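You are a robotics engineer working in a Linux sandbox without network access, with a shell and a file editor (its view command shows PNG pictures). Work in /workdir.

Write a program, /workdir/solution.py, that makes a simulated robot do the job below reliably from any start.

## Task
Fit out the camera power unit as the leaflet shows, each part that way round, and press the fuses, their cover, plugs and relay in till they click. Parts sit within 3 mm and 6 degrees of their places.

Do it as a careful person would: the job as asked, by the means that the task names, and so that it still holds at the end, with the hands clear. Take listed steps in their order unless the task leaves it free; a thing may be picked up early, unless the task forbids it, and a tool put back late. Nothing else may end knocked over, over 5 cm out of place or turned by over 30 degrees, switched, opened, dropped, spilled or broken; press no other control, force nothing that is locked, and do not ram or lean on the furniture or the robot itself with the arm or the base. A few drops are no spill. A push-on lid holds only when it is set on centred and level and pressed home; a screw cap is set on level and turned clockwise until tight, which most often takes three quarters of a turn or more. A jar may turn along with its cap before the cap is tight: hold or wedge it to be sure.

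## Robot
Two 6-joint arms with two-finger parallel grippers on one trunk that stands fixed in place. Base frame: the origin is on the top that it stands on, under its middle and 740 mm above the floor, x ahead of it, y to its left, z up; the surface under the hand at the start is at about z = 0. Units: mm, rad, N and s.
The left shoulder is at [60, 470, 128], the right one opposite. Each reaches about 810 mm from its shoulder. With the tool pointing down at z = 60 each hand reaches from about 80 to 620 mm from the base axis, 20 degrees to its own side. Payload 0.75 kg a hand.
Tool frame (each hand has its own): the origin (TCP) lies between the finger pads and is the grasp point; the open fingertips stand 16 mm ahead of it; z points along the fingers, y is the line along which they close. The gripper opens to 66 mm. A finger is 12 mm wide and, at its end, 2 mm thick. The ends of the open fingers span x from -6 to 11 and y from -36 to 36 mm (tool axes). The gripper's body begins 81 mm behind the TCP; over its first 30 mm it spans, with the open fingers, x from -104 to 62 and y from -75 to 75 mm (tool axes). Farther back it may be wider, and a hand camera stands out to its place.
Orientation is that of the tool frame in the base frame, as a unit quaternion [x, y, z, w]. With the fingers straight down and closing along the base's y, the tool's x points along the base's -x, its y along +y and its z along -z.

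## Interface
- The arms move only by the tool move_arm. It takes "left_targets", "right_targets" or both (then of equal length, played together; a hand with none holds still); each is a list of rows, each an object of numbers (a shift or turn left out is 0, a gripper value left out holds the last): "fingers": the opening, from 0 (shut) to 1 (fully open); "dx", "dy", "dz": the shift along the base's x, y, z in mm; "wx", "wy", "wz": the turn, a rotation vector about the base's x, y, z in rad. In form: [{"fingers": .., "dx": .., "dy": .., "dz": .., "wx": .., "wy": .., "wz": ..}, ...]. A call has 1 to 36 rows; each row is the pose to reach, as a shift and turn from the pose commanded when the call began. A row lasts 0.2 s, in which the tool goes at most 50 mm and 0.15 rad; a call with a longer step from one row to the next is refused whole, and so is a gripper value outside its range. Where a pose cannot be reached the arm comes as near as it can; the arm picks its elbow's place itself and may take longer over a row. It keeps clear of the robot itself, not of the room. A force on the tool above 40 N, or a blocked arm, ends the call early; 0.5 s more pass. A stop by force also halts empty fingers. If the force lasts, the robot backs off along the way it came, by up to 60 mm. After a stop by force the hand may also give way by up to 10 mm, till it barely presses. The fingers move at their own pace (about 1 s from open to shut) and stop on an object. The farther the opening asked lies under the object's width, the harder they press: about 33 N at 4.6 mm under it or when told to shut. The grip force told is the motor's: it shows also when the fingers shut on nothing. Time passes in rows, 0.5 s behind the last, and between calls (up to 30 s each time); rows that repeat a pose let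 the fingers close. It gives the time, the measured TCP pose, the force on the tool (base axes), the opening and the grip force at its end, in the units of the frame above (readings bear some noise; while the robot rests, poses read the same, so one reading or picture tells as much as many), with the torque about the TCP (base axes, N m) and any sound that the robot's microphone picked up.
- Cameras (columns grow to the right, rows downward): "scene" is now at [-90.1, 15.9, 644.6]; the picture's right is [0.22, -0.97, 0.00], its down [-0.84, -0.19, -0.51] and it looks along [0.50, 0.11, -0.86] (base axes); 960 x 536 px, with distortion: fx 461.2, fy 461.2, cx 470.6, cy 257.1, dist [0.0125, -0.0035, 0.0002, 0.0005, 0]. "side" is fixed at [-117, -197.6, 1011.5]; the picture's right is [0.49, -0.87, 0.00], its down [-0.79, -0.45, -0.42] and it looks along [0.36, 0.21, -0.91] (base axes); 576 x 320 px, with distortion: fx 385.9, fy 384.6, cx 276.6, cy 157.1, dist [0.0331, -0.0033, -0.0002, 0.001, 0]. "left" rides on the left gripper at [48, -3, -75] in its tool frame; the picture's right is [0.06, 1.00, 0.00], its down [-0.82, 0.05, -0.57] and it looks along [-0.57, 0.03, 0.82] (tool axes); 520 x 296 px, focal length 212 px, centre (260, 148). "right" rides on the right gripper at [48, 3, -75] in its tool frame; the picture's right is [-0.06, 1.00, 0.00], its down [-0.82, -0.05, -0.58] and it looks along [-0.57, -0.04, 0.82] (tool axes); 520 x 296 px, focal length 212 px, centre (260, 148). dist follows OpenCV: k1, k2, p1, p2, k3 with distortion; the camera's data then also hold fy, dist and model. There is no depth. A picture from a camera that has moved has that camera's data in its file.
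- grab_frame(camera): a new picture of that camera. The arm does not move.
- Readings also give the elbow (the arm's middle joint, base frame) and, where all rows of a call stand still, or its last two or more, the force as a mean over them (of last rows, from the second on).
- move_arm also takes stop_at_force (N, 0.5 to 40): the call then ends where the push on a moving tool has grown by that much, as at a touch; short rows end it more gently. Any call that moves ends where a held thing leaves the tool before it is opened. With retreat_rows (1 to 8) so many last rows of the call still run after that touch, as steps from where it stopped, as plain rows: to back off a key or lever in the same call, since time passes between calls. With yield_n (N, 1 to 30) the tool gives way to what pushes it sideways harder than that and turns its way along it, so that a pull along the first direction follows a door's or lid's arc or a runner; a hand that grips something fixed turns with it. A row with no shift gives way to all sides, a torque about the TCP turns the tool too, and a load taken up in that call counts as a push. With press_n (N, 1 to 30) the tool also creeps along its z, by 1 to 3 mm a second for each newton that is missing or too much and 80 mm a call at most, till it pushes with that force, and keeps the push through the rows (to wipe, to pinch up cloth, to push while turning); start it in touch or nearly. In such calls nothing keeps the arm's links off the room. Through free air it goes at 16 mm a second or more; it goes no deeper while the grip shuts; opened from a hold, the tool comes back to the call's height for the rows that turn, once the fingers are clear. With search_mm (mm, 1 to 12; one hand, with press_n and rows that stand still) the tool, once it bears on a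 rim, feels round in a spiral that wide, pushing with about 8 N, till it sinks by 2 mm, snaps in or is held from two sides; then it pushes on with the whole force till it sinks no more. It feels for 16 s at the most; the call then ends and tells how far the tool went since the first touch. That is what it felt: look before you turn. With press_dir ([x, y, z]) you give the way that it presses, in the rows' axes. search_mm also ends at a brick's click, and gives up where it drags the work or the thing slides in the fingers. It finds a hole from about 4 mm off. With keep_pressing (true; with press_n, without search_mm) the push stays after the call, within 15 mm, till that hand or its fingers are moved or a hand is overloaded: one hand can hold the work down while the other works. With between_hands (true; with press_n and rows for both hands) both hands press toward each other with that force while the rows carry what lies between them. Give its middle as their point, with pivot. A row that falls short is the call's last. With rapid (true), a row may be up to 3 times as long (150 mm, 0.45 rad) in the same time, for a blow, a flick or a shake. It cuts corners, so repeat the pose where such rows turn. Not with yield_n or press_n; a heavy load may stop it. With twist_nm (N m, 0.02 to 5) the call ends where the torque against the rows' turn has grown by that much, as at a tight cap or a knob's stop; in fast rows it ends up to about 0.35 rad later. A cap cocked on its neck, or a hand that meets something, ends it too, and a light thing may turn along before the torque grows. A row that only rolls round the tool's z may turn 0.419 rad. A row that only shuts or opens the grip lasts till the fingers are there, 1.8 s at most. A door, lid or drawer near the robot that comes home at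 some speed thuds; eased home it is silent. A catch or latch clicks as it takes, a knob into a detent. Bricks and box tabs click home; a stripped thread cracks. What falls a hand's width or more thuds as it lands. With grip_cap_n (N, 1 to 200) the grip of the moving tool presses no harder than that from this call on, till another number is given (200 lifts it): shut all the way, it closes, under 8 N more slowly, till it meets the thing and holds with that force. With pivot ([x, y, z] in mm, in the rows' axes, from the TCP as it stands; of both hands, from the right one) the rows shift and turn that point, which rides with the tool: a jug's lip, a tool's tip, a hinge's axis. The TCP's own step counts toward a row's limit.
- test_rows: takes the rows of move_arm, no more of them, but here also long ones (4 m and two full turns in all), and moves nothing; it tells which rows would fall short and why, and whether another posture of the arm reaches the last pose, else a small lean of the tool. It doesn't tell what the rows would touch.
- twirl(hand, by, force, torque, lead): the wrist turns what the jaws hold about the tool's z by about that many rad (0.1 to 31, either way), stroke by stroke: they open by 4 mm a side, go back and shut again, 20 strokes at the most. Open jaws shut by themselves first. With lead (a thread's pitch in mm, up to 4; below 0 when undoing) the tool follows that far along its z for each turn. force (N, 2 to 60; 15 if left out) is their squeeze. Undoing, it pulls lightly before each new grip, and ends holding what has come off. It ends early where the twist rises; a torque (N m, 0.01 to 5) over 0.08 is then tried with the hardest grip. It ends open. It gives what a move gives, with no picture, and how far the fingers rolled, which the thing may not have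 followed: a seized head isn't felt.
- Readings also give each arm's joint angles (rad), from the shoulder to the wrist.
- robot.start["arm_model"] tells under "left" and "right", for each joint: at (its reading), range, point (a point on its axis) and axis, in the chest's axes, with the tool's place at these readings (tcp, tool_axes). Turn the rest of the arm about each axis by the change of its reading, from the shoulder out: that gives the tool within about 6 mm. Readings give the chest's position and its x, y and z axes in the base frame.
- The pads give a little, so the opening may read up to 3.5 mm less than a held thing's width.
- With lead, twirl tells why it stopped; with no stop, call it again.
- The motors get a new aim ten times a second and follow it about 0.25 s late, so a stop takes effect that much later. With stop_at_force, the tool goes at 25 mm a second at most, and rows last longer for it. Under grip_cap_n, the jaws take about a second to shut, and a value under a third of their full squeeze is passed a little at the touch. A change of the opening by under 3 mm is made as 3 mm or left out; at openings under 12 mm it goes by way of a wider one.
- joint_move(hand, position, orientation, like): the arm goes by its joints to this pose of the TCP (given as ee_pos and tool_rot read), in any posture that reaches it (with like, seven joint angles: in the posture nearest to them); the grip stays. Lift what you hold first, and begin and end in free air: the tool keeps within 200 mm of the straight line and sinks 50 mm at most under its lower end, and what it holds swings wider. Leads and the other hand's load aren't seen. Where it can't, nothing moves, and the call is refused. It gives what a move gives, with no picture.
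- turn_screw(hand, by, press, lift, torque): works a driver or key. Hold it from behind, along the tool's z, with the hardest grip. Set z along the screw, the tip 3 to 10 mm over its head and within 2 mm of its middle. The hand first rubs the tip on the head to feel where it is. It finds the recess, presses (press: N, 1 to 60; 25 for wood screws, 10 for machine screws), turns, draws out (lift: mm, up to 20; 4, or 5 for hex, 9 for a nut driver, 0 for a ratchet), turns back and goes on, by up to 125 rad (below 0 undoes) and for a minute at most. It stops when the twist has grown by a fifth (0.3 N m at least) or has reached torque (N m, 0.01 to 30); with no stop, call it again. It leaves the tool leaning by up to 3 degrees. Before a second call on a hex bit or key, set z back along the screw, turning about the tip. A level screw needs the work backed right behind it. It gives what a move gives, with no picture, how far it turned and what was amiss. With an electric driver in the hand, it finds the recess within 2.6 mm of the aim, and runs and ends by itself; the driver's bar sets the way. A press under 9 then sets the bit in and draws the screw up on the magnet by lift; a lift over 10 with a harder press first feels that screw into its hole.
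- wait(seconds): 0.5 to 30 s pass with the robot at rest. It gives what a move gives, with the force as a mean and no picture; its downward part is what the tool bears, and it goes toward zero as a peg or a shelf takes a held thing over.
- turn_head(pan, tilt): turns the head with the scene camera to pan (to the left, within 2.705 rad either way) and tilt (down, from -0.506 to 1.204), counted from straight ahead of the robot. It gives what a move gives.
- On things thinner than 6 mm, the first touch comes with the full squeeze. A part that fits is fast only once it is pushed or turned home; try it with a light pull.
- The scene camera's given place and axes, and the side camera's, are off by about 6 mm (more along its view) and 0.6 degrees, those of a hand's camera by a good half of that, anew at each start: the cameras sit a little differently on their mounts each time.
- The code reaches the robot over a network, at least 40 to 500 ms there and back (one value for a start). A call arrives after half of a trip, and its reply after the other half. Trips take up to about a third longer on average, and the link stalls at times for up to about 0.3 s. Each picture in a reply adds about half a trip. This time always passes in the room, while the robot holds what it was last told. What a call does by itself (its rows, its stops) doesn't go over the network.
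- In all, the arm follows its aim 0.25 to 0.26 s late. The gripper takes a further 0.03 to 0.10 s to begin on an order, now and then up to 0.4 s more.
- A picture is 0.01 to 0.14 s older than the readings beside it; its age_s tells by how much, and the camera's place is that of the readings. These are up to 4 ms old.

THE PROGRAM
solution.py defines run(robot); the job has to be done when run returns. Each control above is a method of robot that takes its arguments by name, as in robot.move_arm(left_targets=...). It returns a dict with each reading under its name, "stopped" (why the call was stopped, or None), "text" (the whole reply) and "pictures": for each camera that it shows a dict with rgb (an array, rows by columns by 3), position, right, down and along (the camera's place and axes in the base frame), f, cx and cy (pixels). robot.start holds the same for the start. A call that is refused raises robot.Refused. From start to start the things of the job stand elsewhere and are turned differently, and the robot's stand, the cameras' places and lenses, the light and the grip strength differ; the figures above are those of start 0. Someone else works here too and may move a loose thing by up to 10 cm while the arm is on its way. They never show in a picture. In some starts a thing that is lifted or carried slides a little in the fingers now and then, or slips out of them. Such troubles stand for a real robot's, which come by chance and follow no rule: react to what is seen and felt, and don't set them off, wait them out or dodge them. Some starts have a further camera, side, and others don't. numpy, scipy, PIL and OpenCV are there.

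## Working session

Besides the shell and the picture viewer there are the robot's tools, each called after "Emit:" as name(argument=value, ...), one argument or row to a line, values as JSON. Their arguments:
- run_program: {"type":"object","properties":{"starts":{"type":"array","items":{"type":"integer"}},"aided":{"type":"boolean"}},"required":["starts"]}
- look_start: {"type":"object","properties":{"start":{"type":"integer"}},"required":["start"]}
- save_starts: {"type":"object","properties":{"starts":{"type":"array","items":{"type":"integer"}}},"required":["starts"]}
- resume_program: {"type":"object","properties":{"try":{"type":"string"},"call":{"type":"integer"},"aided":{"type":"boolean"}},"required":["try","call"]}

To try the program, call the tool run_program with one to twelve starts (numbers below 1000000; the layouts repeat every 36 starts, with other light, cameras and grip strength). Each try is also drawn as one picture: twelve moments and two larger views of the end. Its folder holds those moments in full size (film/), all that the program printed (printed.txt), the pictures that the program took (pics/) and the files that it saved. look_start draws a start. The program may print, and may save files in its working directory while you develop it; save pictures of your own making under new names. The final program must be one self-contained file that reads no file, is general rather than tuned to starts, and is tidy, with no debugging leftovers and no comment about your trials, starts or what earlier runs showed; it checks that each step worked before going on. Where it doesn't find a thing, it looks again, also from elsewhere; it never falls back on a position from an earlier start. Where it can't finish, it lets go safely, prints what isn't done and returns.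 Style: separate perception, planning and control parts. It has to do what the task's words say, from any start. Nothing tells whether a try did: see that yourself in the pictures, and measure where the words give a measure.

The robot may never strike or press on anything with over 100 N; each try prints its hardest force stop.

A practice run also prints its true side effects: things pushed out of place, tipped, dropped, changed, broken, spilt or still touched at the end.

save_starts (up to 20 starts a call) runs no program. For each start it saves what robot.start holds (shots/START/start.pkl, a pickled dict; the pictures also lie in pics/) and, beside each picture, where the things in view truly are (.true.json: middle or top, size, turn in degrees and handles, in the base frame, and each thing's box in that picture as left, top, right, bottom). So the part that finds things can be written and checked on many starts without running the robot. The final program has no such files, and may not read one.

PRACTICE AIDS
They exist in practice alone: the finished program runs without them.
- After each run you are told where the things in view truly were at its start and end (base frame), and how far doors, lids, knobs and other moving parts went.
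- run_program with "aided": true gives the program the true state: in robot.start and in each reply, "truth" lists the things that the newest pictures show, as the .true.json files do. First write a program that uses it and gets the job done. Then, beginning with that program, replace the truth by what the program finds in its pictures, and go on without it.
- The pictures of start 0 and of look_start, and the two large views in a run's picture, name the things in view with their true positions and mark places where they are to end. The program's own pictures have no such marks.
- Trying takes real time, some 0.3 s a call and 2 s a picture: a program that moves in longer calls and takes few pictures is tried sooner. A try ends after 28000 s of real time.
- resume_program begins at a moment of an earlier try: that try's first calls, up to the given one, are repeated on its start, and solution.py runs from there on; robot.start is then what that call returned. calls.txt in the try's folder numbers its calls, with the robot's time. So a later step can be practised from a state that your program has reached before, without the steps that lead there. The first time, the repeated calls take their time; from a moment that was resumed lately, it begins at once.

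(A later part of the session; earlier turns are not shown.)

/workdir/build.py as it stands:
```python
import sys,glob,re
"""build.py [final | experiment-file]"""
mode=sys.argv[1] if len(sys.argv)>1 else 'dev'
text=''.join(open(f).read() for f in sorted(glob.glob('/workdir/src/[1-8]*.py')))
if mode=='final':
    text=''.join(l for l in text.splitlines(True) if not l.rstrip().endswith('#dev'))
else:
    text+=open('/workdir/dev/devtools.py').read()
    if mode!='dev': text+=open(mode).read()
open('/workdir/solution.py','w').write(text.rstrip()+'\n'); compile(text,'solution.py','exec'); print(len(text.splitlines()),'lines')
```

```bash
cd /workdir; cat src/60_control.py; cat src/50_planning.py
```

```text
# ======================================================================================
# Control
# ======================================================================================

class Trouble(Exception):
    """A step that did not work out."""


class NoWay(Trouble):
    """A move that was not begun, as no way was found for it."""


class Friction:
    """Each joint trails its command: it rests `sag` past it, less `play` in the way that it last moved."""

    DRIFT = np.array([0.0015, 0.006, 0.004, 0.003, 0.003, 0.002])
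    NOISE = np.array([0.001, 0.0015, 0.0018, 0.003, 0.0025, 0.003])

    def __init__(self):
        self.state = np.c_[np.zeros(6), [0.003, 0.018, 0.008, 0.004, 0.005, 0.004]]
        self.doubt = np.array([np.diag([size, size / 2]) ** 2 for size in self.DRIFT])

    @property
    def play(self):
        return self.state[:, 1]

    def sag(self, q):
        usual = np.array([0, -0.005, 0.006, 0, 0.001, 0]) + [0, 0.0032, 0, 0.022, 0.005, 0] * Kinematics.weight_torques(q)
        return usual + self.state[:, 0]

    def command(self, q, ways):
        return q - self.sag(q) + ways * self.play

    def forget(self, amount):
        self.doubt += np.array([np.diag([size, size / 5]) ** 2 for size in self.DRIFT * min(amount + 0.25, 1.5)])

    def learn(self, q, command, ways):
        misses = np.clip(command - self.command(q, ways), -0.03, 0.03)
        for joint in np.flatnonzero(ways):
            slope = np.array([1.0, -ways[joint]])
            gain = self.doubt[joint] @ slope / (slope @ self.doubt[joint] @ slope + self.NOISE[joint] ** 2)
            self.state[joint] -= gain * misses[joint]
            self.doubt[joint] -= np.outer(gain, slope @ self.doubt[joint])
        self.state[:, 1] = np.clip(self.play, 0.001, 0.03)


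class Arm:
    """Moves one arm by its true pose, with the joints' friction made up for."""

    def __init__(self, robot, side):
        self.robot, self.side = robot, side
        self.kinematics, self.friction = Kinematics(side), Friction()
        self.sounds = []
        self.note(robot.start)
        self.kinematics.note_camera(self.read_pose, robot.start["pictures"][side]["position"])
        self.aim, self.sure = self.read_pose, False

    def note(self, reply):
        trace_text(reply)  #dev
        self.reply = reply
        self.read_pose = make_pose(reply[f"{self.side}_ee_pos"], Rotation.from_quat(reply[f"{self.side}_tool_rot"]).as_matrix())
        self.q = self.kinematics.read_joints(self.read_pose)
        self.gap = reply[f"{self.side}_finger_gap"]
        self.force = np.array(reply[f"{self.side}_wrist_force"])
        self.listen(reply)

    def listen(self, reply):
        for line in reply.get("text", "").splitlines():
            if line.startswith("heard"):
                self.sounds += line.replace(",", " ").split()[1:]

    @property
    def pose(self):
        return self.kinematics.true_pose(self.q)

    def look(self, gap=None):
        """A picture from the hand, placed where the camera truly is, with the fingers hidden."""
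        reply = self.robot.grab_frame(camera=self.side)
        self.listen(reply)
        picture = Picture.develop(reply["pictures"][self.side])
        self.q = self.kinematics.read_joints(picture.pose @ inverse(self.kinematics.read_mount))
        picture.pose = self.pose @ self.kinematics.mount
        picture.hidden = finger_mask(picture, self.kinematics.mount, gap or self.gap)
        return picture

    def settle(self):
        """Gives the arm an absolute aim in free air, so that the aim is known again."""
        aim = self.kinematics.read_pose(self.friction.command(self.q, 0))
        try:
            self.note(self.robot.joint_move(hand=self.side, position=aim[:3, 3].tolist(),
                                            orientation=Rotation.from_matrix(aim[:3, :3]).as_quat().tolist()))
        except self.robot.Refused as refusal:
            trace("REFUSED", refusal)  #dev
            return
        self.aim, self.sure = aim, not self.reply["stopped"]

    def send(self, poses, gap=None, **options):
        """Plays aims as rows; False where the arm was stopped or fell short."""
        aims = [self.aim]
        for pose in poses:
            start, step = aims[-1], step_between(aims[-1], pose)
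            parts = int(max(np.linalg.norm(step[:3]) / 48, np.linalg.norm(step[3:]) / 0.145)) + 1
            aims += [moved(start, step * (part + 1) / parts) for part in range(parts)]
        aims = aims[1:]
        while aims:
            rows = []
            while aims and len(rows) < 36 and np.linalg.norm((step := step_between(self.aim, aims[0]))[3:]) < 2.8:
                last = aims.pop(0)
                rows.append(dict(zip(("dx", "dy", "dz", "wx", "wy", "wz"), step.round(5).tolist())))
                if gap is not None:
                    rows[-1]["fingers"] = float(np.clip(gap / FULL_GAP, 0, 1))
            self.note(self.robot.move_arm(**{f"{self.side}_targets": rows}, **options))
            self.aim = last
            if self.reply["stopped"] or "out of reach" in self.reply["text"]:
                self.aim, self.sure = self.read_pose, False
                return False
        return True

    def follow(self, path, gap=None, free=True):
        """Goes through the joint readings, a row each; a move through free air tells more about the friction."""
        anchor, ways, commands = self.q.copy(), np.zeros(6), []
        for q in path:
            moving = abs(q - anchor) > 0.001
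            ways[moving], anchor[moving] = np.sign(q - anchor)[moving], q[moving]
            commands.append(self.friction.command(q, ways))
        self.friction.forget(abs(path[-1] - self.q).max())
        done = self.send([self.kinematics.read_pose(command) for command in commands + commands[-1:]], gap)
        if done and free and self.sure:
            self.friction.learn(self.q, commands[-1], ways)
        return done

    def move(self, goal, speed=12.0, **options):
        """A short straight move; speed is per row."""
        path = straight_path(self.kinematics, self.pose, goal, speed)
        return path is not None and self.follow(path, **options)

    def push(self, pose, force):
        """Bears down with the fingertips, with about this force once the tool has come to the pose."""
        q = self.kinematics.true_joints(pose)
        torques = -force * self.kinematics.push_slopes(q, TIP)[2] / 1000
        aim = self.kinematics.read_pose(self.friction.command(q, np.clip(torques / 0.5, -1, 1)) + torques / STIFFNESS)
        return self.send([moved(self.aim, step_between(self.aim, aim) * share) for share in (0.5, 1, 1, 1)])

    def feel_in(self, force):
        """Feels round in a small spiral, with the held part on a rim, till the part sinks."""
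        self.send([self.aim] * 2, press_n=force, search_mm=4, press_dir=[0, 0, -1])
        self.aim, self.sure = self.read_pose, False
        trace("  felt in", self.pose[:3, 3], self.force)  #dev
        self.settle()
        trace("  settled", self.pose[:3, 3], self.force)  #dev

    def set_gap(self, gap):
        return self.send([self.aim], gap)

    def rise(self, height, speed=8.0):
        """Goes straight up, out of touch with anything."""
        goal = shift(z=height) @ self.pose
        for _ in range(3):
            self.move(goal, speed, free=False)
            if not self.sure:
                self.settle()
            if self.pose[2, 3] > goal[2, 3] - 5:
                break


@dataclass
class Hold:
    """A part in a hand. `grasp` is the tool's pose in the part's frame as it was taken, and `tool` as last seen."""
    arm: Arm
    part: Part
    grip: Grip
    origin: np.ndarray
    grasp: np.ndarray
    tool: np.ndarray
    loose: bool = False

    @property
    def pose(self):
        return self.arm.pose @ inverse(self.tool)

    def take_as_upside_down(self):
        over = half_turn(self.part.shape, 0)
        self.origin, self.grasp, self.tool = self.origin @ over, over @ self.grasp, over @ self.tool

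    def firm(self):
        return abs(self.arm.gap + 1.5 - self.grip.width) < 3.5


class Cell:
    """Both arms, moved among what is known of the table. One works while the other waits at its side."""

    def __init__(self, robot, scene):
        self.robot, self.scene = robot, scene
        self.arms = {side: Arm(robot, side) for side in ("left", "right")}
        self.planners = {side: Planner(arm.kinematics, scene) for side, arm in self.arms.items()}
        self.calibrated, self.parked, self.ways_back, self.sights = set(), set(), {}, []

    def travel(self, side, pose, gap=None, hold=None):
        self.park("right" if side == "left" else "left")
        self.parked.discard(side)
        self._go(self.arms[side], pose, gap, hold)

    def park(self, side):
        if side not in self.parked:
            self._go(self.arms[side], shift(300, 470 if side == "left" else -470, 250) @ DOWN, FULL_GAP)
            self.parked.add(side)

    def _go(self, arm, pose, gap, hold=None):
        balls, skip, speed = hand_balls(max(arm.gap, gap or 0)), [], 34.0
        if hold is not None:
            balls, skip, speed = np.vstack([balls, load_balls(hold.part.shape, hold.tool)]), [hold.part], 24.0
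        if not arm.sure:
            arm.settle()
        planner, back = self.planners[arm.side], self.ways_back.get(arm.side, [])
        retreat = back if back and abs(back[0] - arm.q).max() < 0.1 and planner.clearance(back, balls, skip).min() > 0 else []
        for first in ([], retreat) if retreat else ([],):
            for margin in (12.0, 5.0) if arm.side in self.calibrated else (28.0, 14.0):
                path = planner.route(first[-1] if first else arm.q, pose, balls, margin, speed, skip)
                if path is not None:
                    self.ways_back[arm.side] = path[::-1] + [first[-1] if first else arm.q]
                    if not arm.follow(first + path, gap):
                        planner.bumps += [arm.q] * ("blocked" in str(arm.reply["stopped"]))
                        raise Trouble("the arm was stopped on its way")
                    return
        raise NoWay("the arm has no free way")

    def survey(self, pan=0.1):
        """Takes a picture of the whole table from the head, with both arms out of the way."""
        for side in self.arms:
            self.park(side)
        self.robot.turn_head(pan=pan, tilt=0.98)
        self.scene.update(Picture.develop(self.robot.grab_frame(camera="scene")["pictures"]["scene"]))

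    def view(self, side, point, distance, partners=(), skip=()):
        """A picture of a point from the hand, if possible from another side than its partners and any earlier ones."""
        planner, arm = self.planners[side], self.arms[side]
        partners = [unit(picture.pose[:3, 3] - point) for picture in partners]
        earlier = [toward for other, toward in self.sights if np.linalg.norm(other - point) < 15]
        options = [(view_cost(view, arm.q, partners, earlier) + cost, view)
                   for farther, tilts, margin, cost in ((0, (-10, 0, 15), 14, 0), (35, (-10, 0, 15), 14, 0), (70, (-25, 0, 25, 45), 8, 2.5))
                   for view in planner.views(point, distance + farther, tilts, margin, skip)]
        for _, view in sorted(options, key=lambda option: option[0])[:6]:
            with suppress(NoWay):
                self.travel(side, view.pose, FULL_GAP)
                self.sights.append((point, view.toward))
                return arm.look()
        raise Trouble("the hand's camera can't get a view")

    def calibrate(self, side):
        """Learns where a hand truly is, from pictures of the chassis; the left hand's findings set the frame."""
        if side in self.calibrated:
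            return
        arm, chassis = self.arms[side], self.scene.chassis.pose
        views = [view for target in apply(chassis, [[-40, 60, 15], [-40, -60, 15], [30, 0, 15]]) for distance in (165, 230)
                 for view in self.planners[side].views(target, distance, (-25, 0, 25, 45), 24) if view.blocked > -4]
        shots = []
        for view in spread_views(views, arm.q, 10):
            with suppress(NoWay):
                self.travel(side, view.pose, FULL_GAP)
                picture = arm.look()
                shots.append((arm.q, picture))
        found = shots and calibrate(arm.kinematics, shots, arm.gap, chassis, self.scene.seated())
        if not shots or found is None or np.linalg.norm((found - chassis)[:3, 3]) > 40:
            arm.kinematics.errors = Kinematics.USUAL_ERRORS
            for q, picture in shots: keep("cal " + side, picture, [("chassis", found)], q=q)  #dev
            raise Trouble("the hand's camera does not find the chassis")
        trace("calibrated", side, step_between(chassis, found))  #dev
        if side == "left":
            self.scene.anchor(found)
        else:
            arm.kinematics.move_foot(chassis @ inverse(found))
        self.calibrated.add(side)


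# ======================================================================================
# Planning
# ======================================================================================

FINGER_SECTIONS = np.array([[0.0, -2.6, 9.4, 1.8], [3.4, -2.6, 9.4, 2.0], [36.0, -14.5, 15.3, 17.6],
                            [52.0, -20.0, 22.0, 24.0], [71.0, -27.0, 30.0, 36.0], [97.0, -27.0, 30.0, 42.0]])
TIP_CORNERS = np.array([[-2.6, 0.0, 16.0], [9.4, 0.0, 16.0]])
TIP = TIP_CORNERS.mean(0)


def finger_balls():
    """Balls (x, y, z, radius) that cover a finger, with y counted from its pad."""
    balls = []
    for back in (0, 3, 6, 9.5, 14, 19, 25, 33, 43, 55, 68, 83):
        low, high, thick = (np.interp(back, FINGER_SECTIONS[:, 0], column) for column in FINGER_SECTIONS.T[1:])
        balls += [(x, y, 16 - back, 0.06 * back) for x in np.linspace(low, high, 3) for y in (0, thick)]
    return np.array(balls)


def housing_balls():
    balls = [(0, 0, z, 38) for z in (-135, -165, -200)]
    for low, high in (((-22, -75, -111), (22, 75, -81)), ((-104, -21, -135), (-60, 21, -92)), ((26, -18, -100), (62, 18, -66))):
        axes = [np.linspace(start, end, int((end - start) / 19) + 2) for start, end in zip(low, high)]
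        balls += [(*point, 4) for point in np.stack(np.meshgrid(*axes), -1).reshape(-1, 3)]
    return np.array(balls)


FINGER_BALLS, HOUSING_BALLS = finger_balls(), housing_balls()


def hand_balls(gap):
    fingers = FINGER_BALLS + [0, gap / 2, 0, 0]
    return np.vstack([fingers, fingers * [1, -1, 1, 1], HOUSING_BALLS])


def load_balls(shape, grip):
    """Balls that cover a held part, in the tool's frame."""
    axes = [np.linspace(low, high, int((high - low) / 14) + 2) for low, high in shape.bounds.T]
    points = apply(inverse(grip), np.stack(np.meshgrid(*axes), -1).reshape(-1, 3))
    return np.c_[points, np.ones(len(points))]


def clearances(things, points, radii):
    """How far each ball keeps off the things, up to 30 mm."""
    least = np.full(len(points), 30.0)
    low, high = points.min(0) - 80, points.max(0) + 80
    for thing in things:
        corners = apply(thing.pose, thing.shape.corners)
        if np.all(corners.max(0) > low) and np.all(corners.min(0) < high):
            local, bounds = apply(inverse(thing.pose), points), thing.shape.bounds
            near = np.flatnonzero(np.maximum(bounds[0] - local, local - bounds[1]).max(1) - radii < 30 + thing.doubt)
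            least[near] = np.minimum(least[near], thing.shape.distances(local[near]) - radii[near] - thing.doubt)
    return least


def strain(q):
    """A cost of a posture: it grows toward the joints' limits and a straight wrist or elbow, and is infinite beyond."""
    if q is None or q[4] < 0.25 or q[2] < 0.72 or np.any(abs(q - JOINT_LIMITS.mean(1)) > np.ptp(JOINT_LIMITS, axis=1) / 2 - 0.05):
        return np.inf
    return 3 * max(0, 0.7 - q[4]) + 2 * max(0, 1.0 - q[2]) + 2 * max(0, q[2] - 2.6) + 2 * np.maximum(0, abs(q[[0, 5]]) - (2.1, 2.7)).sum()


def straight_path(kinematics, start, end, speed):
    """The joint readings along a straight move that starts and ends slowly; None where the arm can't follow."""
    step = step_between(start, end)
    rows = int(1.5 * max(np.linalg.norm(step[:3]), 300 * np.linalg.norm(step[3:])) / speed) + 1
    path = [kinematics.true_joints(moved(start, step * share)) for share in eased(rows)]
    if any(q is None for q in path) or (rows > 1 and abs(np.diff(path, axis=0)).max() > 0.6):
        return None
    return path


class Planner:
    """Finds postures and ways for one arm among the things on the table."""

    def __init__(self, kinematics, scene):
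        self.kinematics, self.scene, self.bumps = kinematics, scene, []

    def clearance(self, path, balls, skip=()):
        """For each posture, how far the arm and these balls on its tool keep off the things, the table and itself.

        The robot keeps clear of its post and of the arm's foot by its own readings, so there the hand counts where it is read.
        A posture in which the arm has met something unseen counts as blocked.
        """
        things = self.scene.things(skip)
        points, own = [], []
        for q in path:
            frames = self.kinematics.frames(q)
            shoulder, elbow, wrist = frames[1][:3, 3], frames[2][:3, 3], frames[3][:3, 3]
            hand = apply(self.kinematics.true_pose(q), balls[:, :3])
            bend = apply(frames[1], UPPER_ARM * [0, 0, 1])
            points.append(np.vstack([hand, np.linspace(elbow, wrist, 7), np.linspace(bend, shoulder, 6)[:3]]))
            read = apply(frames[-1], balls[:, :3])
            upper_arm = np.linalg.norm(hand[:, None] - np.linspace(elbow, shoulder, 8)[2:], axis=2).min(1) - 48
            foot = np.maximum(np.linalg.norm((read - shoulder)[:, :2], axis=1) - 112, read[:, 2] - 84)
            post = clearances(self.scene.fixtures[:1], read, balls[:, 3]).min() - 2
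            own.append(min((np.minimum(upper_arm, foot) - balls[:, 3]).min(), post, *(120 * abs(q - bump).max() - 8 for bump in self.bumps)))
        points, radii = np.vstack(points), np.tile(np.r_[balls[:, 3], 45, np.full(6, 34), 45, 38, 34], len(path))
        least = np.minimum(clearances(things, points, radii), np.where(radii < 0.7, points[:, 2] + 4, points[:, 2] - radii))
        return np.minimum(least.reshape(len(path), -1).min(1), own)

    def posture(self, pose):
        q = self.kinematics.true_joints(pose)
        return q if strain(q) < np.inf else None

    def room_at(self, poses, gap, skip=()):
        """The least clearance of the hand at these poses; minus infinity where one is out of reach."""
        path = [self.posture(pose) for pose in poses]
        return -np.inf if any(q is None for q in path) else self.clearance(path, hand_balls(gap), skip).min()

    def _swing(self, start, end, speed):
        """From joints to joints, without sinking under the heights at the ends."""
        ends = self.kinematics.true_pose(start), self.kinematics.true_pose(end)
        rows = int(1.5 * max(np.linalg.norm(ends[1][:3, 3] - ends[0][:3, 3]), 300 * abs(end - start).max()) / speed) + 1
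        path = []
        for share in eased(rows):
            q = start + (end - start) * share
            pose = self.kinematics.true_pose(q)
            level = self.posture(shift(z=ends[0][2, 3] * (1 - share) + ends[1][2, 3] * share - pose[2, 3]) @ pose)
            path.append(q if level is None or abs(level - q).max() > 0.5 else level)
        return path

    def _raised(self, pose, height):
        """The pose raised to a height, and drawn in where that would stretch the arm so that its friction reads as a push."""
        wrist, lift = pose[:3, 3] - HAND * pose[:3, 2] - self.kinematics.foot[:3, 3], max(0, height - pose[2, 3])
        reach = np.sqrt(max(np.linalg.norm(wrist), EASY_REACH) ** 2 - (wrist[2] + lift) ** 2)
        return shift(*unit(wrist[:2]) * min(0, reach - np.linalg.norm(wrist[:2])), lift) @ pose

    def _ways(self, start, goal, speed):
        ends = self.kinematics.true_pose(start), self.kinematics.true_pose(goal)
        middle = (start + goal) / 2
        vias = [np.r_[middle[0] + aside, shoulder, elbow, 0, 1.5, middle[5]]
                for aside in (0, -0.35, 0.35) for shoulder, elbow in ((-0.1, 1.7), (-0.2, 1.3), (0.2, 1.1))]
        for via in [None] + vias:
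            for height in (0, 50, 70, 90, 115, 150, 200, 260):
                tops = [self._raised(pose, height) for pose in ends]
                up = straight_path(self.kinematics, ends[0], tops[0], 0.7 * speed)
                down = straight_path(self.kinematics, tops[1], ends[1], 0.6 * speed)
                over = self.posture(tops[1])
                if up is not None and down is not None and over is not None:
                    stops = [up[-1], over] if via is None else [up[-1], via, over]
                    yield up + [q for pair in zip(stops, stops[1:]) for q in self._swing(*pair, speed)] + down

    def route(self, start, pose, balls, margin, speed, skip=()):
        """The lowest way to a pose that keeps the margin, but for near its ends; None if there is none."""
        goal = self.posture(pose)
        if goal is None:
            return None
        at_ends = self.clearance([start, goal], balls, skip)
        for path in self._ways(start, goal, speed):
            fine = [q for before, after in zip([start] + path, path) for q in ((before + after) / 2, after)]
            tips = np.array([self.kinematics.true_pose(q)[:3, 3] for q in [start] + fine])
            gone = np.cumsum(np.linalg.norm(np.diff(tips, axis=0), axis=1))
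            needed = np.minimum(np.minimum(at_ends[0] + 0.1 * gone, at_ends[1] + 0.1 * (gone[-1] - gone)) - 1.5, margin)
            if all(np.all(self.clearance(fine[first::4], balls, skip) >= needed[first::4]) for first in range(min(4, len(fine)))):
                return path
        return None

    def views(self, point, distance, tilts, margin, skip=()):
        """Poses from which the camera sees a point past the fingers, with their joint readings."""
        mount = self.kinematics.mount
        sight = mount[:3, 3] + mount[:3, :3] @ unit(np.array([0, -0.08, 1.0])) * distance
        things, found = self.scene.things(skip), []
        for yaw in np.arange(12) * 30 * DEG:
            for tilt in tilts:
                pose = shift(*point) @ turn(2, yaw) @ turn(1, tilt * DEG) @ DOWN @ shift(*-sight)
                q = self.posture(pose)
                if q is not None and self.clearance([q], hand_balls(FULL_GAP))[0] > margin:
                    ray = np.linspace(point, apply(pose, mount[:3, 3]), 16)[1:]
                    found.append(View(pose, q, unit(ray[-1] - point), min(0, clearances(things, ray, np.full(15, 8.0)).min())))
        return found


@dataclass
class View:
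    pose: np.ndarray
    q: np.ndarray
    toward: np.ndarray
    blocked: float


def view_cost(view, q, partners, earlier):
    """Least for a view with nothing in the way, near the present posture, well apart from its partners and not had before."""
    alike = max((view.toward @ toward for toward in partners), default=0.0)
    repeats = sum(max(0, 20 * (view.toward @ toward - 0.95)) for toward in earlier)
    return strain(view.q) - 0.3 * view.blocked + 0.4 * abs(view.q - q).max() + 12 * max(0, alike - 0.72) + 2 * repeats


def spread_views(views, q, count):
    """So many views that differ most in their joints, in an order that keeps the ways short."""
    if not views:
        return []
    weights = np.array([3.0, 2.5, 2.5, 1.0, 1.3, 0.6])
    chosen = [min(views, key=lambda view: abs(view.q - q).max())]
    while len(chosen) < min(count, len(views)):
        chosen.append(max(views, key=lambda view: min(np.linalg.norm((view.q - other.q) * weights) for other in chosen)
                          - strain(view.q)))
    order = [chosen.pop(0)]
    while chosen:
        order.append(chosen.pop(int(np.argmin([abs(view.q - order[-1].q).max() for view in chosen]))))
    return order
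```

```bash
cd /workdir; ls runs/034_start83/keep | grep state; echo "STATE='/workdir/runs/034_start83/keep/state_222.pkl'" > dev/e40.py; python3 build.py dev/e40.py; cat dev/devtools.py
```

```text
state_0.pkl
state_128.pkl
state_156.pkl
state_201.pkl
state_222.pkl
state_244.pkl
state_281.pkl
state_302.pkl
state_339.pkl
state_358.pkl
state_41.pkl
state_58.pkl
state_75.pkl
state_90.pkl
2683 lines


import pickle,time,os,builtins
np.set_printoptions(precision=1,suppress=True,linewidth=220)
_T0=time.time(); _N=[0]; _R=[None]; D=np.array([1,1,1,57,57,57]); STATE=None
def trace(*a):
    with open('trace.txt','a') as f: print('%4d %4d %3d'%(time.time()-_T0,_R[0].n if _R[0] else 0,_N[0]),*[round(float(x),2) if isinstance(x,(float,np.floating)) else x for x in a],file=f)
def keep(name,picture=None,items=(),**more):
    _N[0]+=1; os.makedirs('keep',exist_ok=True); d=dict(more,truth=_R[0].truth)
    if picture is not None: d.update(colours=picture.colours.astype('f2'),focal=picture.focal,centre=picture.centre,pose=picture.pose,hidden=np.packbits(picture.hidden),items=list(items))
    pickle.dump(d,open('keep/%03d_%s.pkl'%(_N[0],name.replace(' ','_')),'wb')); return _N[0]
def trace_text(reply):
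    odd=[l for l in reply.get('text','').splitlines() if not l.startswith(('clock','left_','right_','chest','head pan','stops so far','hardest press','left joints allow','right joints allow','taken'))]
    if odd: trace('TEXT',' | '.join(odd).replace('; the commanded pose is now the measured one','')[:300])
class Counted:
    def __init__(s,robot): s._r=robot; s.n=0; s.start=robot.start if not STATE else dict(robot.start,pictures={h:dict(position=apply(make_pose(robot.start[h+'_ee_pos'],Rotation.from_quat(robot.start[h+'_tool_rot']).as_matrix()),Kinematics(h).read_mount[:3,3])) for h in ('left','right')}); s.Refused=robot.Refused; s.truth=None; s.chassis=[]; _R[0]=s
    def __getattr__(s,name):
        f=getattr(s._r,name)
        def g(*a,**k):
            s.n+=1; r=f(*a,**k)
            if name=='grab_frame':
                s.truth=r.get('truth'); s.chassis=[t for t in s.truth or [] if t['name']=='power unit chassis'] or s.chassis
            return r
        return g
NAMES={'supply':'supply module','battery':'backup battery','plug':'output plug','relay':'blue relay'}
def truth_note(job,part):
    T=_R[0].truth
    if not T: return ''
    ch=[t for t in T if t['name']=='power unit chassis']; ts=[t for t in T if t['name']==NAMES.get(part.kind.name,part.kind.name)]
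    if not ts or not ch: return ''
    C=shift(*ch[0]['centre'][:2])@turn(2,ch[0]['yaw']*DEG+np.pi/2); want=apply(C@part.seat,part.shape.centre)
    t=min(ts,key=lambda t:np.linalg.norm(np.array(t['centre'])-want)); return 'TRUE %s y%d t%d'%((np.array(t['centre'])-want).round(1),t['yaw'],t.get('tilt',0))
def _pack(t): return ({id(STAND):'stand',id(LEAFLET):'leaflet'}.get(id(t.shape)) or [(l,h,(60,60,60)) for l,h in zip(t.shape.low,t.shape.high)],t.pose,t.doubt)
def _unpack(b,T,u): return Thing(STAND if b=='stand' else LEAFLET if b=='leaflet' else Shape(b,20),T,u)
def checkpoint(name,job):
    c,s=job.cell,job.scene; n=_R[0].n; os.makedirs('keep',exist_ok=True)
    d=dict(n=n,N=_N[0],arms={h:dict(errors=a.kinematics.errors,mount=a.kinematics.mount,rm=a.kinematics.read_mount,fs=a.friction.state.copy(),fd=a.friction.doubt.copy(),aim=a.aim,sure=a.sure,sounds=list(a.sounds)) for h,a in c.arms.items()},
           cal=set(c.calibrated),parked=set(c.parked),chassis=s.chassis.pose,step=s.camera_step,tones=None if s.last_overview is None else s.last_overview.tone.astype('f2'),
           parts=[(p.pose,p.doubt,p.seat,p.seated,p.done,p.last_seen,p.clicked,p.tumbled) for p in s.parts],scenery=[_pack(t) for t in s.scenery],clutter=[_pack(t) for t in s.clutter])
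    h=job.hold; d['hold']=h and (h.arm.side,s.parts.index(h.part),(h.grip.pose,h.grip.width,h.grip.depth,h.grip.cost,h.grip.up),h.origin,h.grasp,h.tool)
    pickle.dump(d,open('keep/state_%d.pkl'%n,'wb')); trace('CHECKPOINT',n,name)
def restore(job,path):
    d=pickle.load(open(path,'rb')); c,s=job.cell,job.scene; s.chassis.pose=d['chassis']; c.calibrated,c.parked=d['cal'],d['parked']; s.camera_step=d['step']; s.anchored='left' in d['cal']
    for p in s.parts: p.table_before=None if d['tones'] is None else np.pad(d['tones'].astype('f4'),((0,0),(0,GROUND.shape[1]-d['tones'].shape[1]),(0,0)))
    for h,x in d['arms'].items():
        a=c.arms[h]; a.kinematics.errors,a.kinematics.mount,a.friction.state,a.friction.doubt,a.aim,a.sure,a.sounds=x['errors'],x['mount'],x['fs'],x['fd'],x['aim'],x['sure'],x['sounds']; a.kinematics.read_mount=x.get('rm',a.kinematics.read_mount)
    for p,x in zip(s.parts,d['parts']): p.pose,p.doubt,p.seat,p.seated,p.done,p.last_seen,p.clicked,p.tumbled=(*x,False)[:8]
    s.scenery=[_unpack(*x) for x in d['scenery']]; s.clutter=[_unpack(*x) for x in d['clutter']]
    h=d.get('hold'); job.hold=h and Hold(c.arms[h[0]],s.parts[h[1]],Grip(*h[2]),*h[3:])
    return d
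def resumed(job):
    if STATE: d=restore(job,STATE); _R[0].n=d['n']; _N[0]=d['N']
    return job

def judge(robot):
    robot.turn_head(pan=0.1,tilt=0.98); T=robot.grab_frame(camera='scene').get('truth')
    if not T: return
    pickle.dump(T,open('keep/end.pkl','wb'))
    if not robot.chassis: return
    ch=robot.chassis[0]; C=shift(*ch['centre'][:2])@turn(2,ch['yaw']*DEG+np.pi/2); bad=[]
    for p in parts_in_order():
        want=apply(C@p.seat,p.shape.centre); ts=[t for t in T if t['name']==NAMES.get(p.kind.name,p.kind.name)]
        if not ts: bad.append(p.kind.name+' unseen'); continue
        t=min(ts,key=lambda t:np.linalg.norm(np.array(t['centre'])-want)); off=np.array(t['centre'])-want
        yaw=t['yaw']-ch['yaw']; span=360/p.kind.ways_round; yaw=(yaw+span/2)%span-span/2
        if np.linalg.norm(off[:2])>2.5 or abs(off[2])>1.6 or t.get('tilt',0)>4 or abs(yaw)>4: bad.append('%s %s y%d t%d'%(p.kind.name,off.round(0),yaw,t.get('tilt',0)))
    trace('VERDICT','GOOD' if not bad else 'BAD %d: '%len(bad)+'; '.join(bad[:3]))
```

Emit:
resume_program(
  try="runs/034_start83",
  call=222,
  aided=true,
)

```text
start 83: the program ran to its end; ended at 2373 s after 763 calls; force stops 0; side effects: none; picture: runs/035_start83/film.png
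truly, at the start (base frame, mm): supply module middle [232.0, 350.0, 17.0], turned -120.0 degrees; backup battery middle [134.0, 157.0, 26.0], turned -129.0 degrees; purple fuse middle [87.0, 21.0, 3.0], turned 41.0 degrees; pink fuse middle [472.0, -4.0, 3.0], turned 114.0 degrees; orange fuse middle [277.0, -186.0, 9.0], turned -155.0 degrees; red fuse middle [400.0, -217.0, 3.0], turned -33.0 degrees; output plug middle [168.0, 7.0, 6.0], turned -111.0 degrees; output plug middle [74.0, -129.0, 6.0], turned 19.0 degrees; output plug middle [175.0, -96.0, 6.0], turned -123.0 degrees; output plug middle [444.0, -59.0, 6.0], turned 20.0 degrees; blue relay middle [278.0, -282.0, 14.0], turned -146.0 degrees; fuse cover middle [539.0, 360.0, 14.0], turned 163.0 degrees; fuse stand middle [278.0, -145.0, 8.0], turned -90.0 degrees; power unit chassis middle [313.0, 100.0, 11.0], turned -90.0 degrees; leaflet middle [613.0, 93.0, 133.0], turned -92.0 degrees; sealing ring middle [380.0, -376.0, 18.0], turned -90.0 degrees
truly, at the end (base frame, mm): supply module middle [370.0, 159.0, 23.0], turned -90.0 degrees; backup battery middle [369.0, 40.0, 32.0], turned -90.0 degrees; purple fuse middle [297.0, 191.0, 22.0], turned -89.0 degrees; pink fuse middle [297.0, 157.0, 22.0], turned 90.0 degrees; orange fuse middle [297.0, 123.0, 22.0], turned -90.0 degrees; red fuse middle [297.0, 89.0, 22.0], turned 90.0 degrees; output plug middle [247.0, 157.0, 24.0], turned 90.0 degrees; output plug middle [247.0, 89.0, 24.0], turned 90.0 degrees; output plug middle [247.0, 123.0, 24.0], turned 88.0 degrees; output plug middle [247.0, 191.0, 24.0], turned 90.0 degrees; blue relay middle [283.0, 24.0, 31.0], turned -180.0 degrees; fuse cover middle [297.0, 140.0, 24.0], turned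 -90.0 degrees; power board middle [296.0, -464.0, 21.0], turned -90.0 degrees; diode ring middle [380.0, -464.0, 19.0], turned -90.0 degrees; sensor board middle [296.0, -376.0, 23.0], turned -90.0 degrees; ribbed parts board middle [338.0, -420.0, 8.0], turned -90.0 degrees
All parts are fitted.
```

```bash
cd /workdir; cat dev/tr.sh; dev/tr.sh runs/035_start83 1 4000 170 | grep 'TROUBLE\|DROP\|FAILED\|SLID\|LOOSE\|VERDICT\|stopped in\| lost\|fallen\|arrivals\|shove\|pick' | grep -v 'since the first touch'
```

```text
#!/bin/bash
# tr.sh dir [from-line] [lines] [width]
tail -n +${2:-1} $1/trace.txt | head -n ${3:-1000} | sed 's/np.float64//g; s/  */ /g; s/\[ /[/g; s/ \]/]/g; s/-0\.\([] ]\)/0\1/g; s/\([0-9]\)\.\([] ]\)/\1\2/g' | cut -c1-${4:-190}
 236 224 52 arrivals [271.8 161.4 12.9] last seen [271.8 161.4 12.4]
 249 230 52 fallen pink fuse score 0.7 tint 0.84 [271.7 161.4 12.4] [-1 0 0] was [271.8 161.4 12.9]
 249 230 55 pick pink fuse left cost 7.48 gap 24.0 depth 4.7 width 19.0 [0.3 -0.7 -0.6] 
 259 235 56 TROUBLE the fingers do not get down beside it
 267 240 57 arrivals [271.7 161.4 13] last seen [271.7 161.4 12.4]
 272 242 58 arrivals [271.7 161.4 13] last seen [271.7 161.4 12.4]
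 286 249 58 fallen pink fuse score 0.61 tint 0.75 [271.6 161.5 12.4] [-1 0 0] was [271.7 161.4 13]
 286 249 61 pick pink fuse left cost 9.12 gap 27.0 depth 4.7 width 19.0 [0.1 -0.2 -1] staged
 293 253 62 TROUBLE the fingers do not get down beside it
 301 258 63 arrivals [271.6 161.5 12.9] last seen [271.6 161.5 12.4]
 306 260 64 arrivals [271.6 161.5 12.9] last seen [271.6 161.5 12.4]
 321 267 64 fallen pink fuse score 0.62 tint 0.71 [271.5 161.5 12.7] [1 0 0] was [271.6 161.5 12.9]
 324 267 67 shove pink fuse left [0.5 -104 0] cost 7.93 [0 0 -1]
 330 269 67 shoved (0, 0, (5.93699390179389)) [-0.5 -0.1 0.2 0 -0.2 0] [2.4 -1.6 6.4]
 330 270 67 shoved (0, 0, 2) [-0.1 0.1 -0.3 -0.2 -0.2 -0.1] [1.5 -3 6]
 331 271 67 shoved [0 0 0] [-0.6 0.6 -1.4 0.1 0.1 -0.1] [-6.9 11.4 0.9]
 331 272 67 shoved [0.1 -11.6 0] [-0.1 0.8 -0.6 0 0 -0.1] [-8.2 12.9 0]
 333 273 67 shoved [0.1 -23.1 0] [0.2 -0.5 -0.4 0.1 0.1 -0.1] [-7.6 13.3 -0.5]
 334 274 67 shoved [0.2 -34.7 0] [0.3 -0.5 -0.9 0.1 0.1 -0.1] [-8 12.7 -0.3]
 335 275 67 shoved [0.2 -46.2 0] [-0.1 -0.4 -0.9 0.1 0.1 -0.1] [-1.9 3.7 3.5]
 336 276 67 shoved [0.3 -57.8 0] [-0.6 -0.1 0.4 -0.1 -0.2 -0.1] [-7.2 13.8 0.2]
 338 277 67 shoved [0.3 -69.3 0] [-0.9 -0.2 0 -0.1 -0.2 -0.1] [-7.4 14.1 0]
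 339 278 67 shoved [0.4 -80.9 0] [-0.9 -1.3 0.6 -0.1 -0.2 -0.1] [-7.1 14.9 0.1]
 340 279 67 shoved [0.4 -92.4 0] [-0.4 -1.4 0.4 -0.1 -0.2 -0.1] [-7.7 15.3 -0.2]
 341 280 67 shoved [0.5 -104 0] [-1 -1 0 -0.1 -0.2 -0.1] [-8.2 15.2 -0.3]
 355 288 67 fallen pink fuse score 1.45 tint 0.7 [273.8 63.5 12.4] [1 0 0] was [271.9 60.5 12.7]
 356 288 70 pick pink fuse left cost 3.94 gap 24.0 depth 3.06 width 19.0 [0 0 -1] staged
 382 308 73 fallen pink fuse score 1.3 tint 0.83 [139.4 79.3 3] [1 0 0] was [140 80 2.6]
 382 308 76 pick pink fuse left cost 0.54 gap 33.0 depth 4.7 width 19.0 [0.7 -0.4 -0.6] 
 401 319 78 TEXT stopped in row 14 (left hand): the held thing left the tool
 401 319 78 TROUBLE the arm was stopped on its way
 402 321 78 lost [297.8 157.2 55.2] True
 421 339 81 TROUBLE it is not in its seat
 426 342 82 arrivals [271.3 174.4 16.8] [296.5 157.4 15.3] last seen [296.5 157.4 27.6]
 431 344 83 arrivals [271.4 174.5 16.8] [296.5 157.4 15.3] last seen [296.5 157.4 27.6]
 444 350 83 fallen pink fuse score 1.1 tint 0.75 [268.4 188.5 12.4] [1 0 0] was [271.4 174.5 16.8]
 445 350 86 pick pink fuse left cost 4.07 gap 33.0 depth 3.06 width 19.0 [0 0 -1] staged
 483 372 89 fallen pink fuse score 1.24 tint 0.89 [138.7 80.6 3] [1 0 0] was [140 80 2.6]
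 483 372 92 pick pink fuse left cost 0.52 gap 33.0 depth 4.7 width 19.0 [0.7 -0.4 -0.6] 
 575 441 102 pick orange fuse right cost 2.78 gap 33.0 depth 3.06 width 19.0 [0 0 -1] staged
 613 464 107 pick orange fuse left cost 0.66 gap 33.0 depth 4.7 width 19.0 [0.7 -0.4 -0.7] 
 668 507 117 pick red fuse right cost 1.32 gap 33.0 depth 4.7 width 19.0 [0 0 -1] staged
 698 528 122 pick red fuse left cost 1.2 gap 33.0 depth 4.7 width 19.0 [0.7 -0.4 -0.6] 
 767 584 138 pick fuse cover left cost 0.6 gap 48.0 depth 14.0 width 34.0 [0.2 -0.1 -1] 
 828 628 148 pick plug right cost 0.26 gap 29.5 depth 10.5 width 15.5 [0 0 -1] staged
 864 650 153 pick plug left cost 0.0 gap 29.5 depth 10.5 width 15.5 [0.7 -0.4 -0.6] 
 927 696 163 pick plug left cost 0.6 gap 29.5 depth 10.5 width 15.5 [-0.1 0 -1] staged
 953 715 168 pick plug left cost 0.0 gap 29.5 depth 10.5 width 15.5 [-0.7 0 -0.7] 
1019 765 180 pick plug right cost 0.6 gap 29.5 depth 10.5 width 15.5 [0 0 -1] staged
1047 785 185 pick plug left cost 0.0 gap 29.5 depth 10.5 width 15.5 [-0.7 0 -0.7] 
1124 834 197 pick plug right cost 0.8 gap 29.5 depth 10.5 width 15.5 [0 0 -1] staged
1152 854 202 pick plug left cost 0.09 gap 29.5 depth 10.5 width 15.5 [-0.8 0 -0.7] 
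1205 900 212 pick relay right cost 0.0 gap 42.1 depth 18.0 width 28.1 [0 0 -1] staged
1228 919 217 pick relay left cost 0.0 gap 42.1 depth 18.0 width 28.1 [-0.8 0 -0.6] 
1297 985 233 VERDICT GOOD
```

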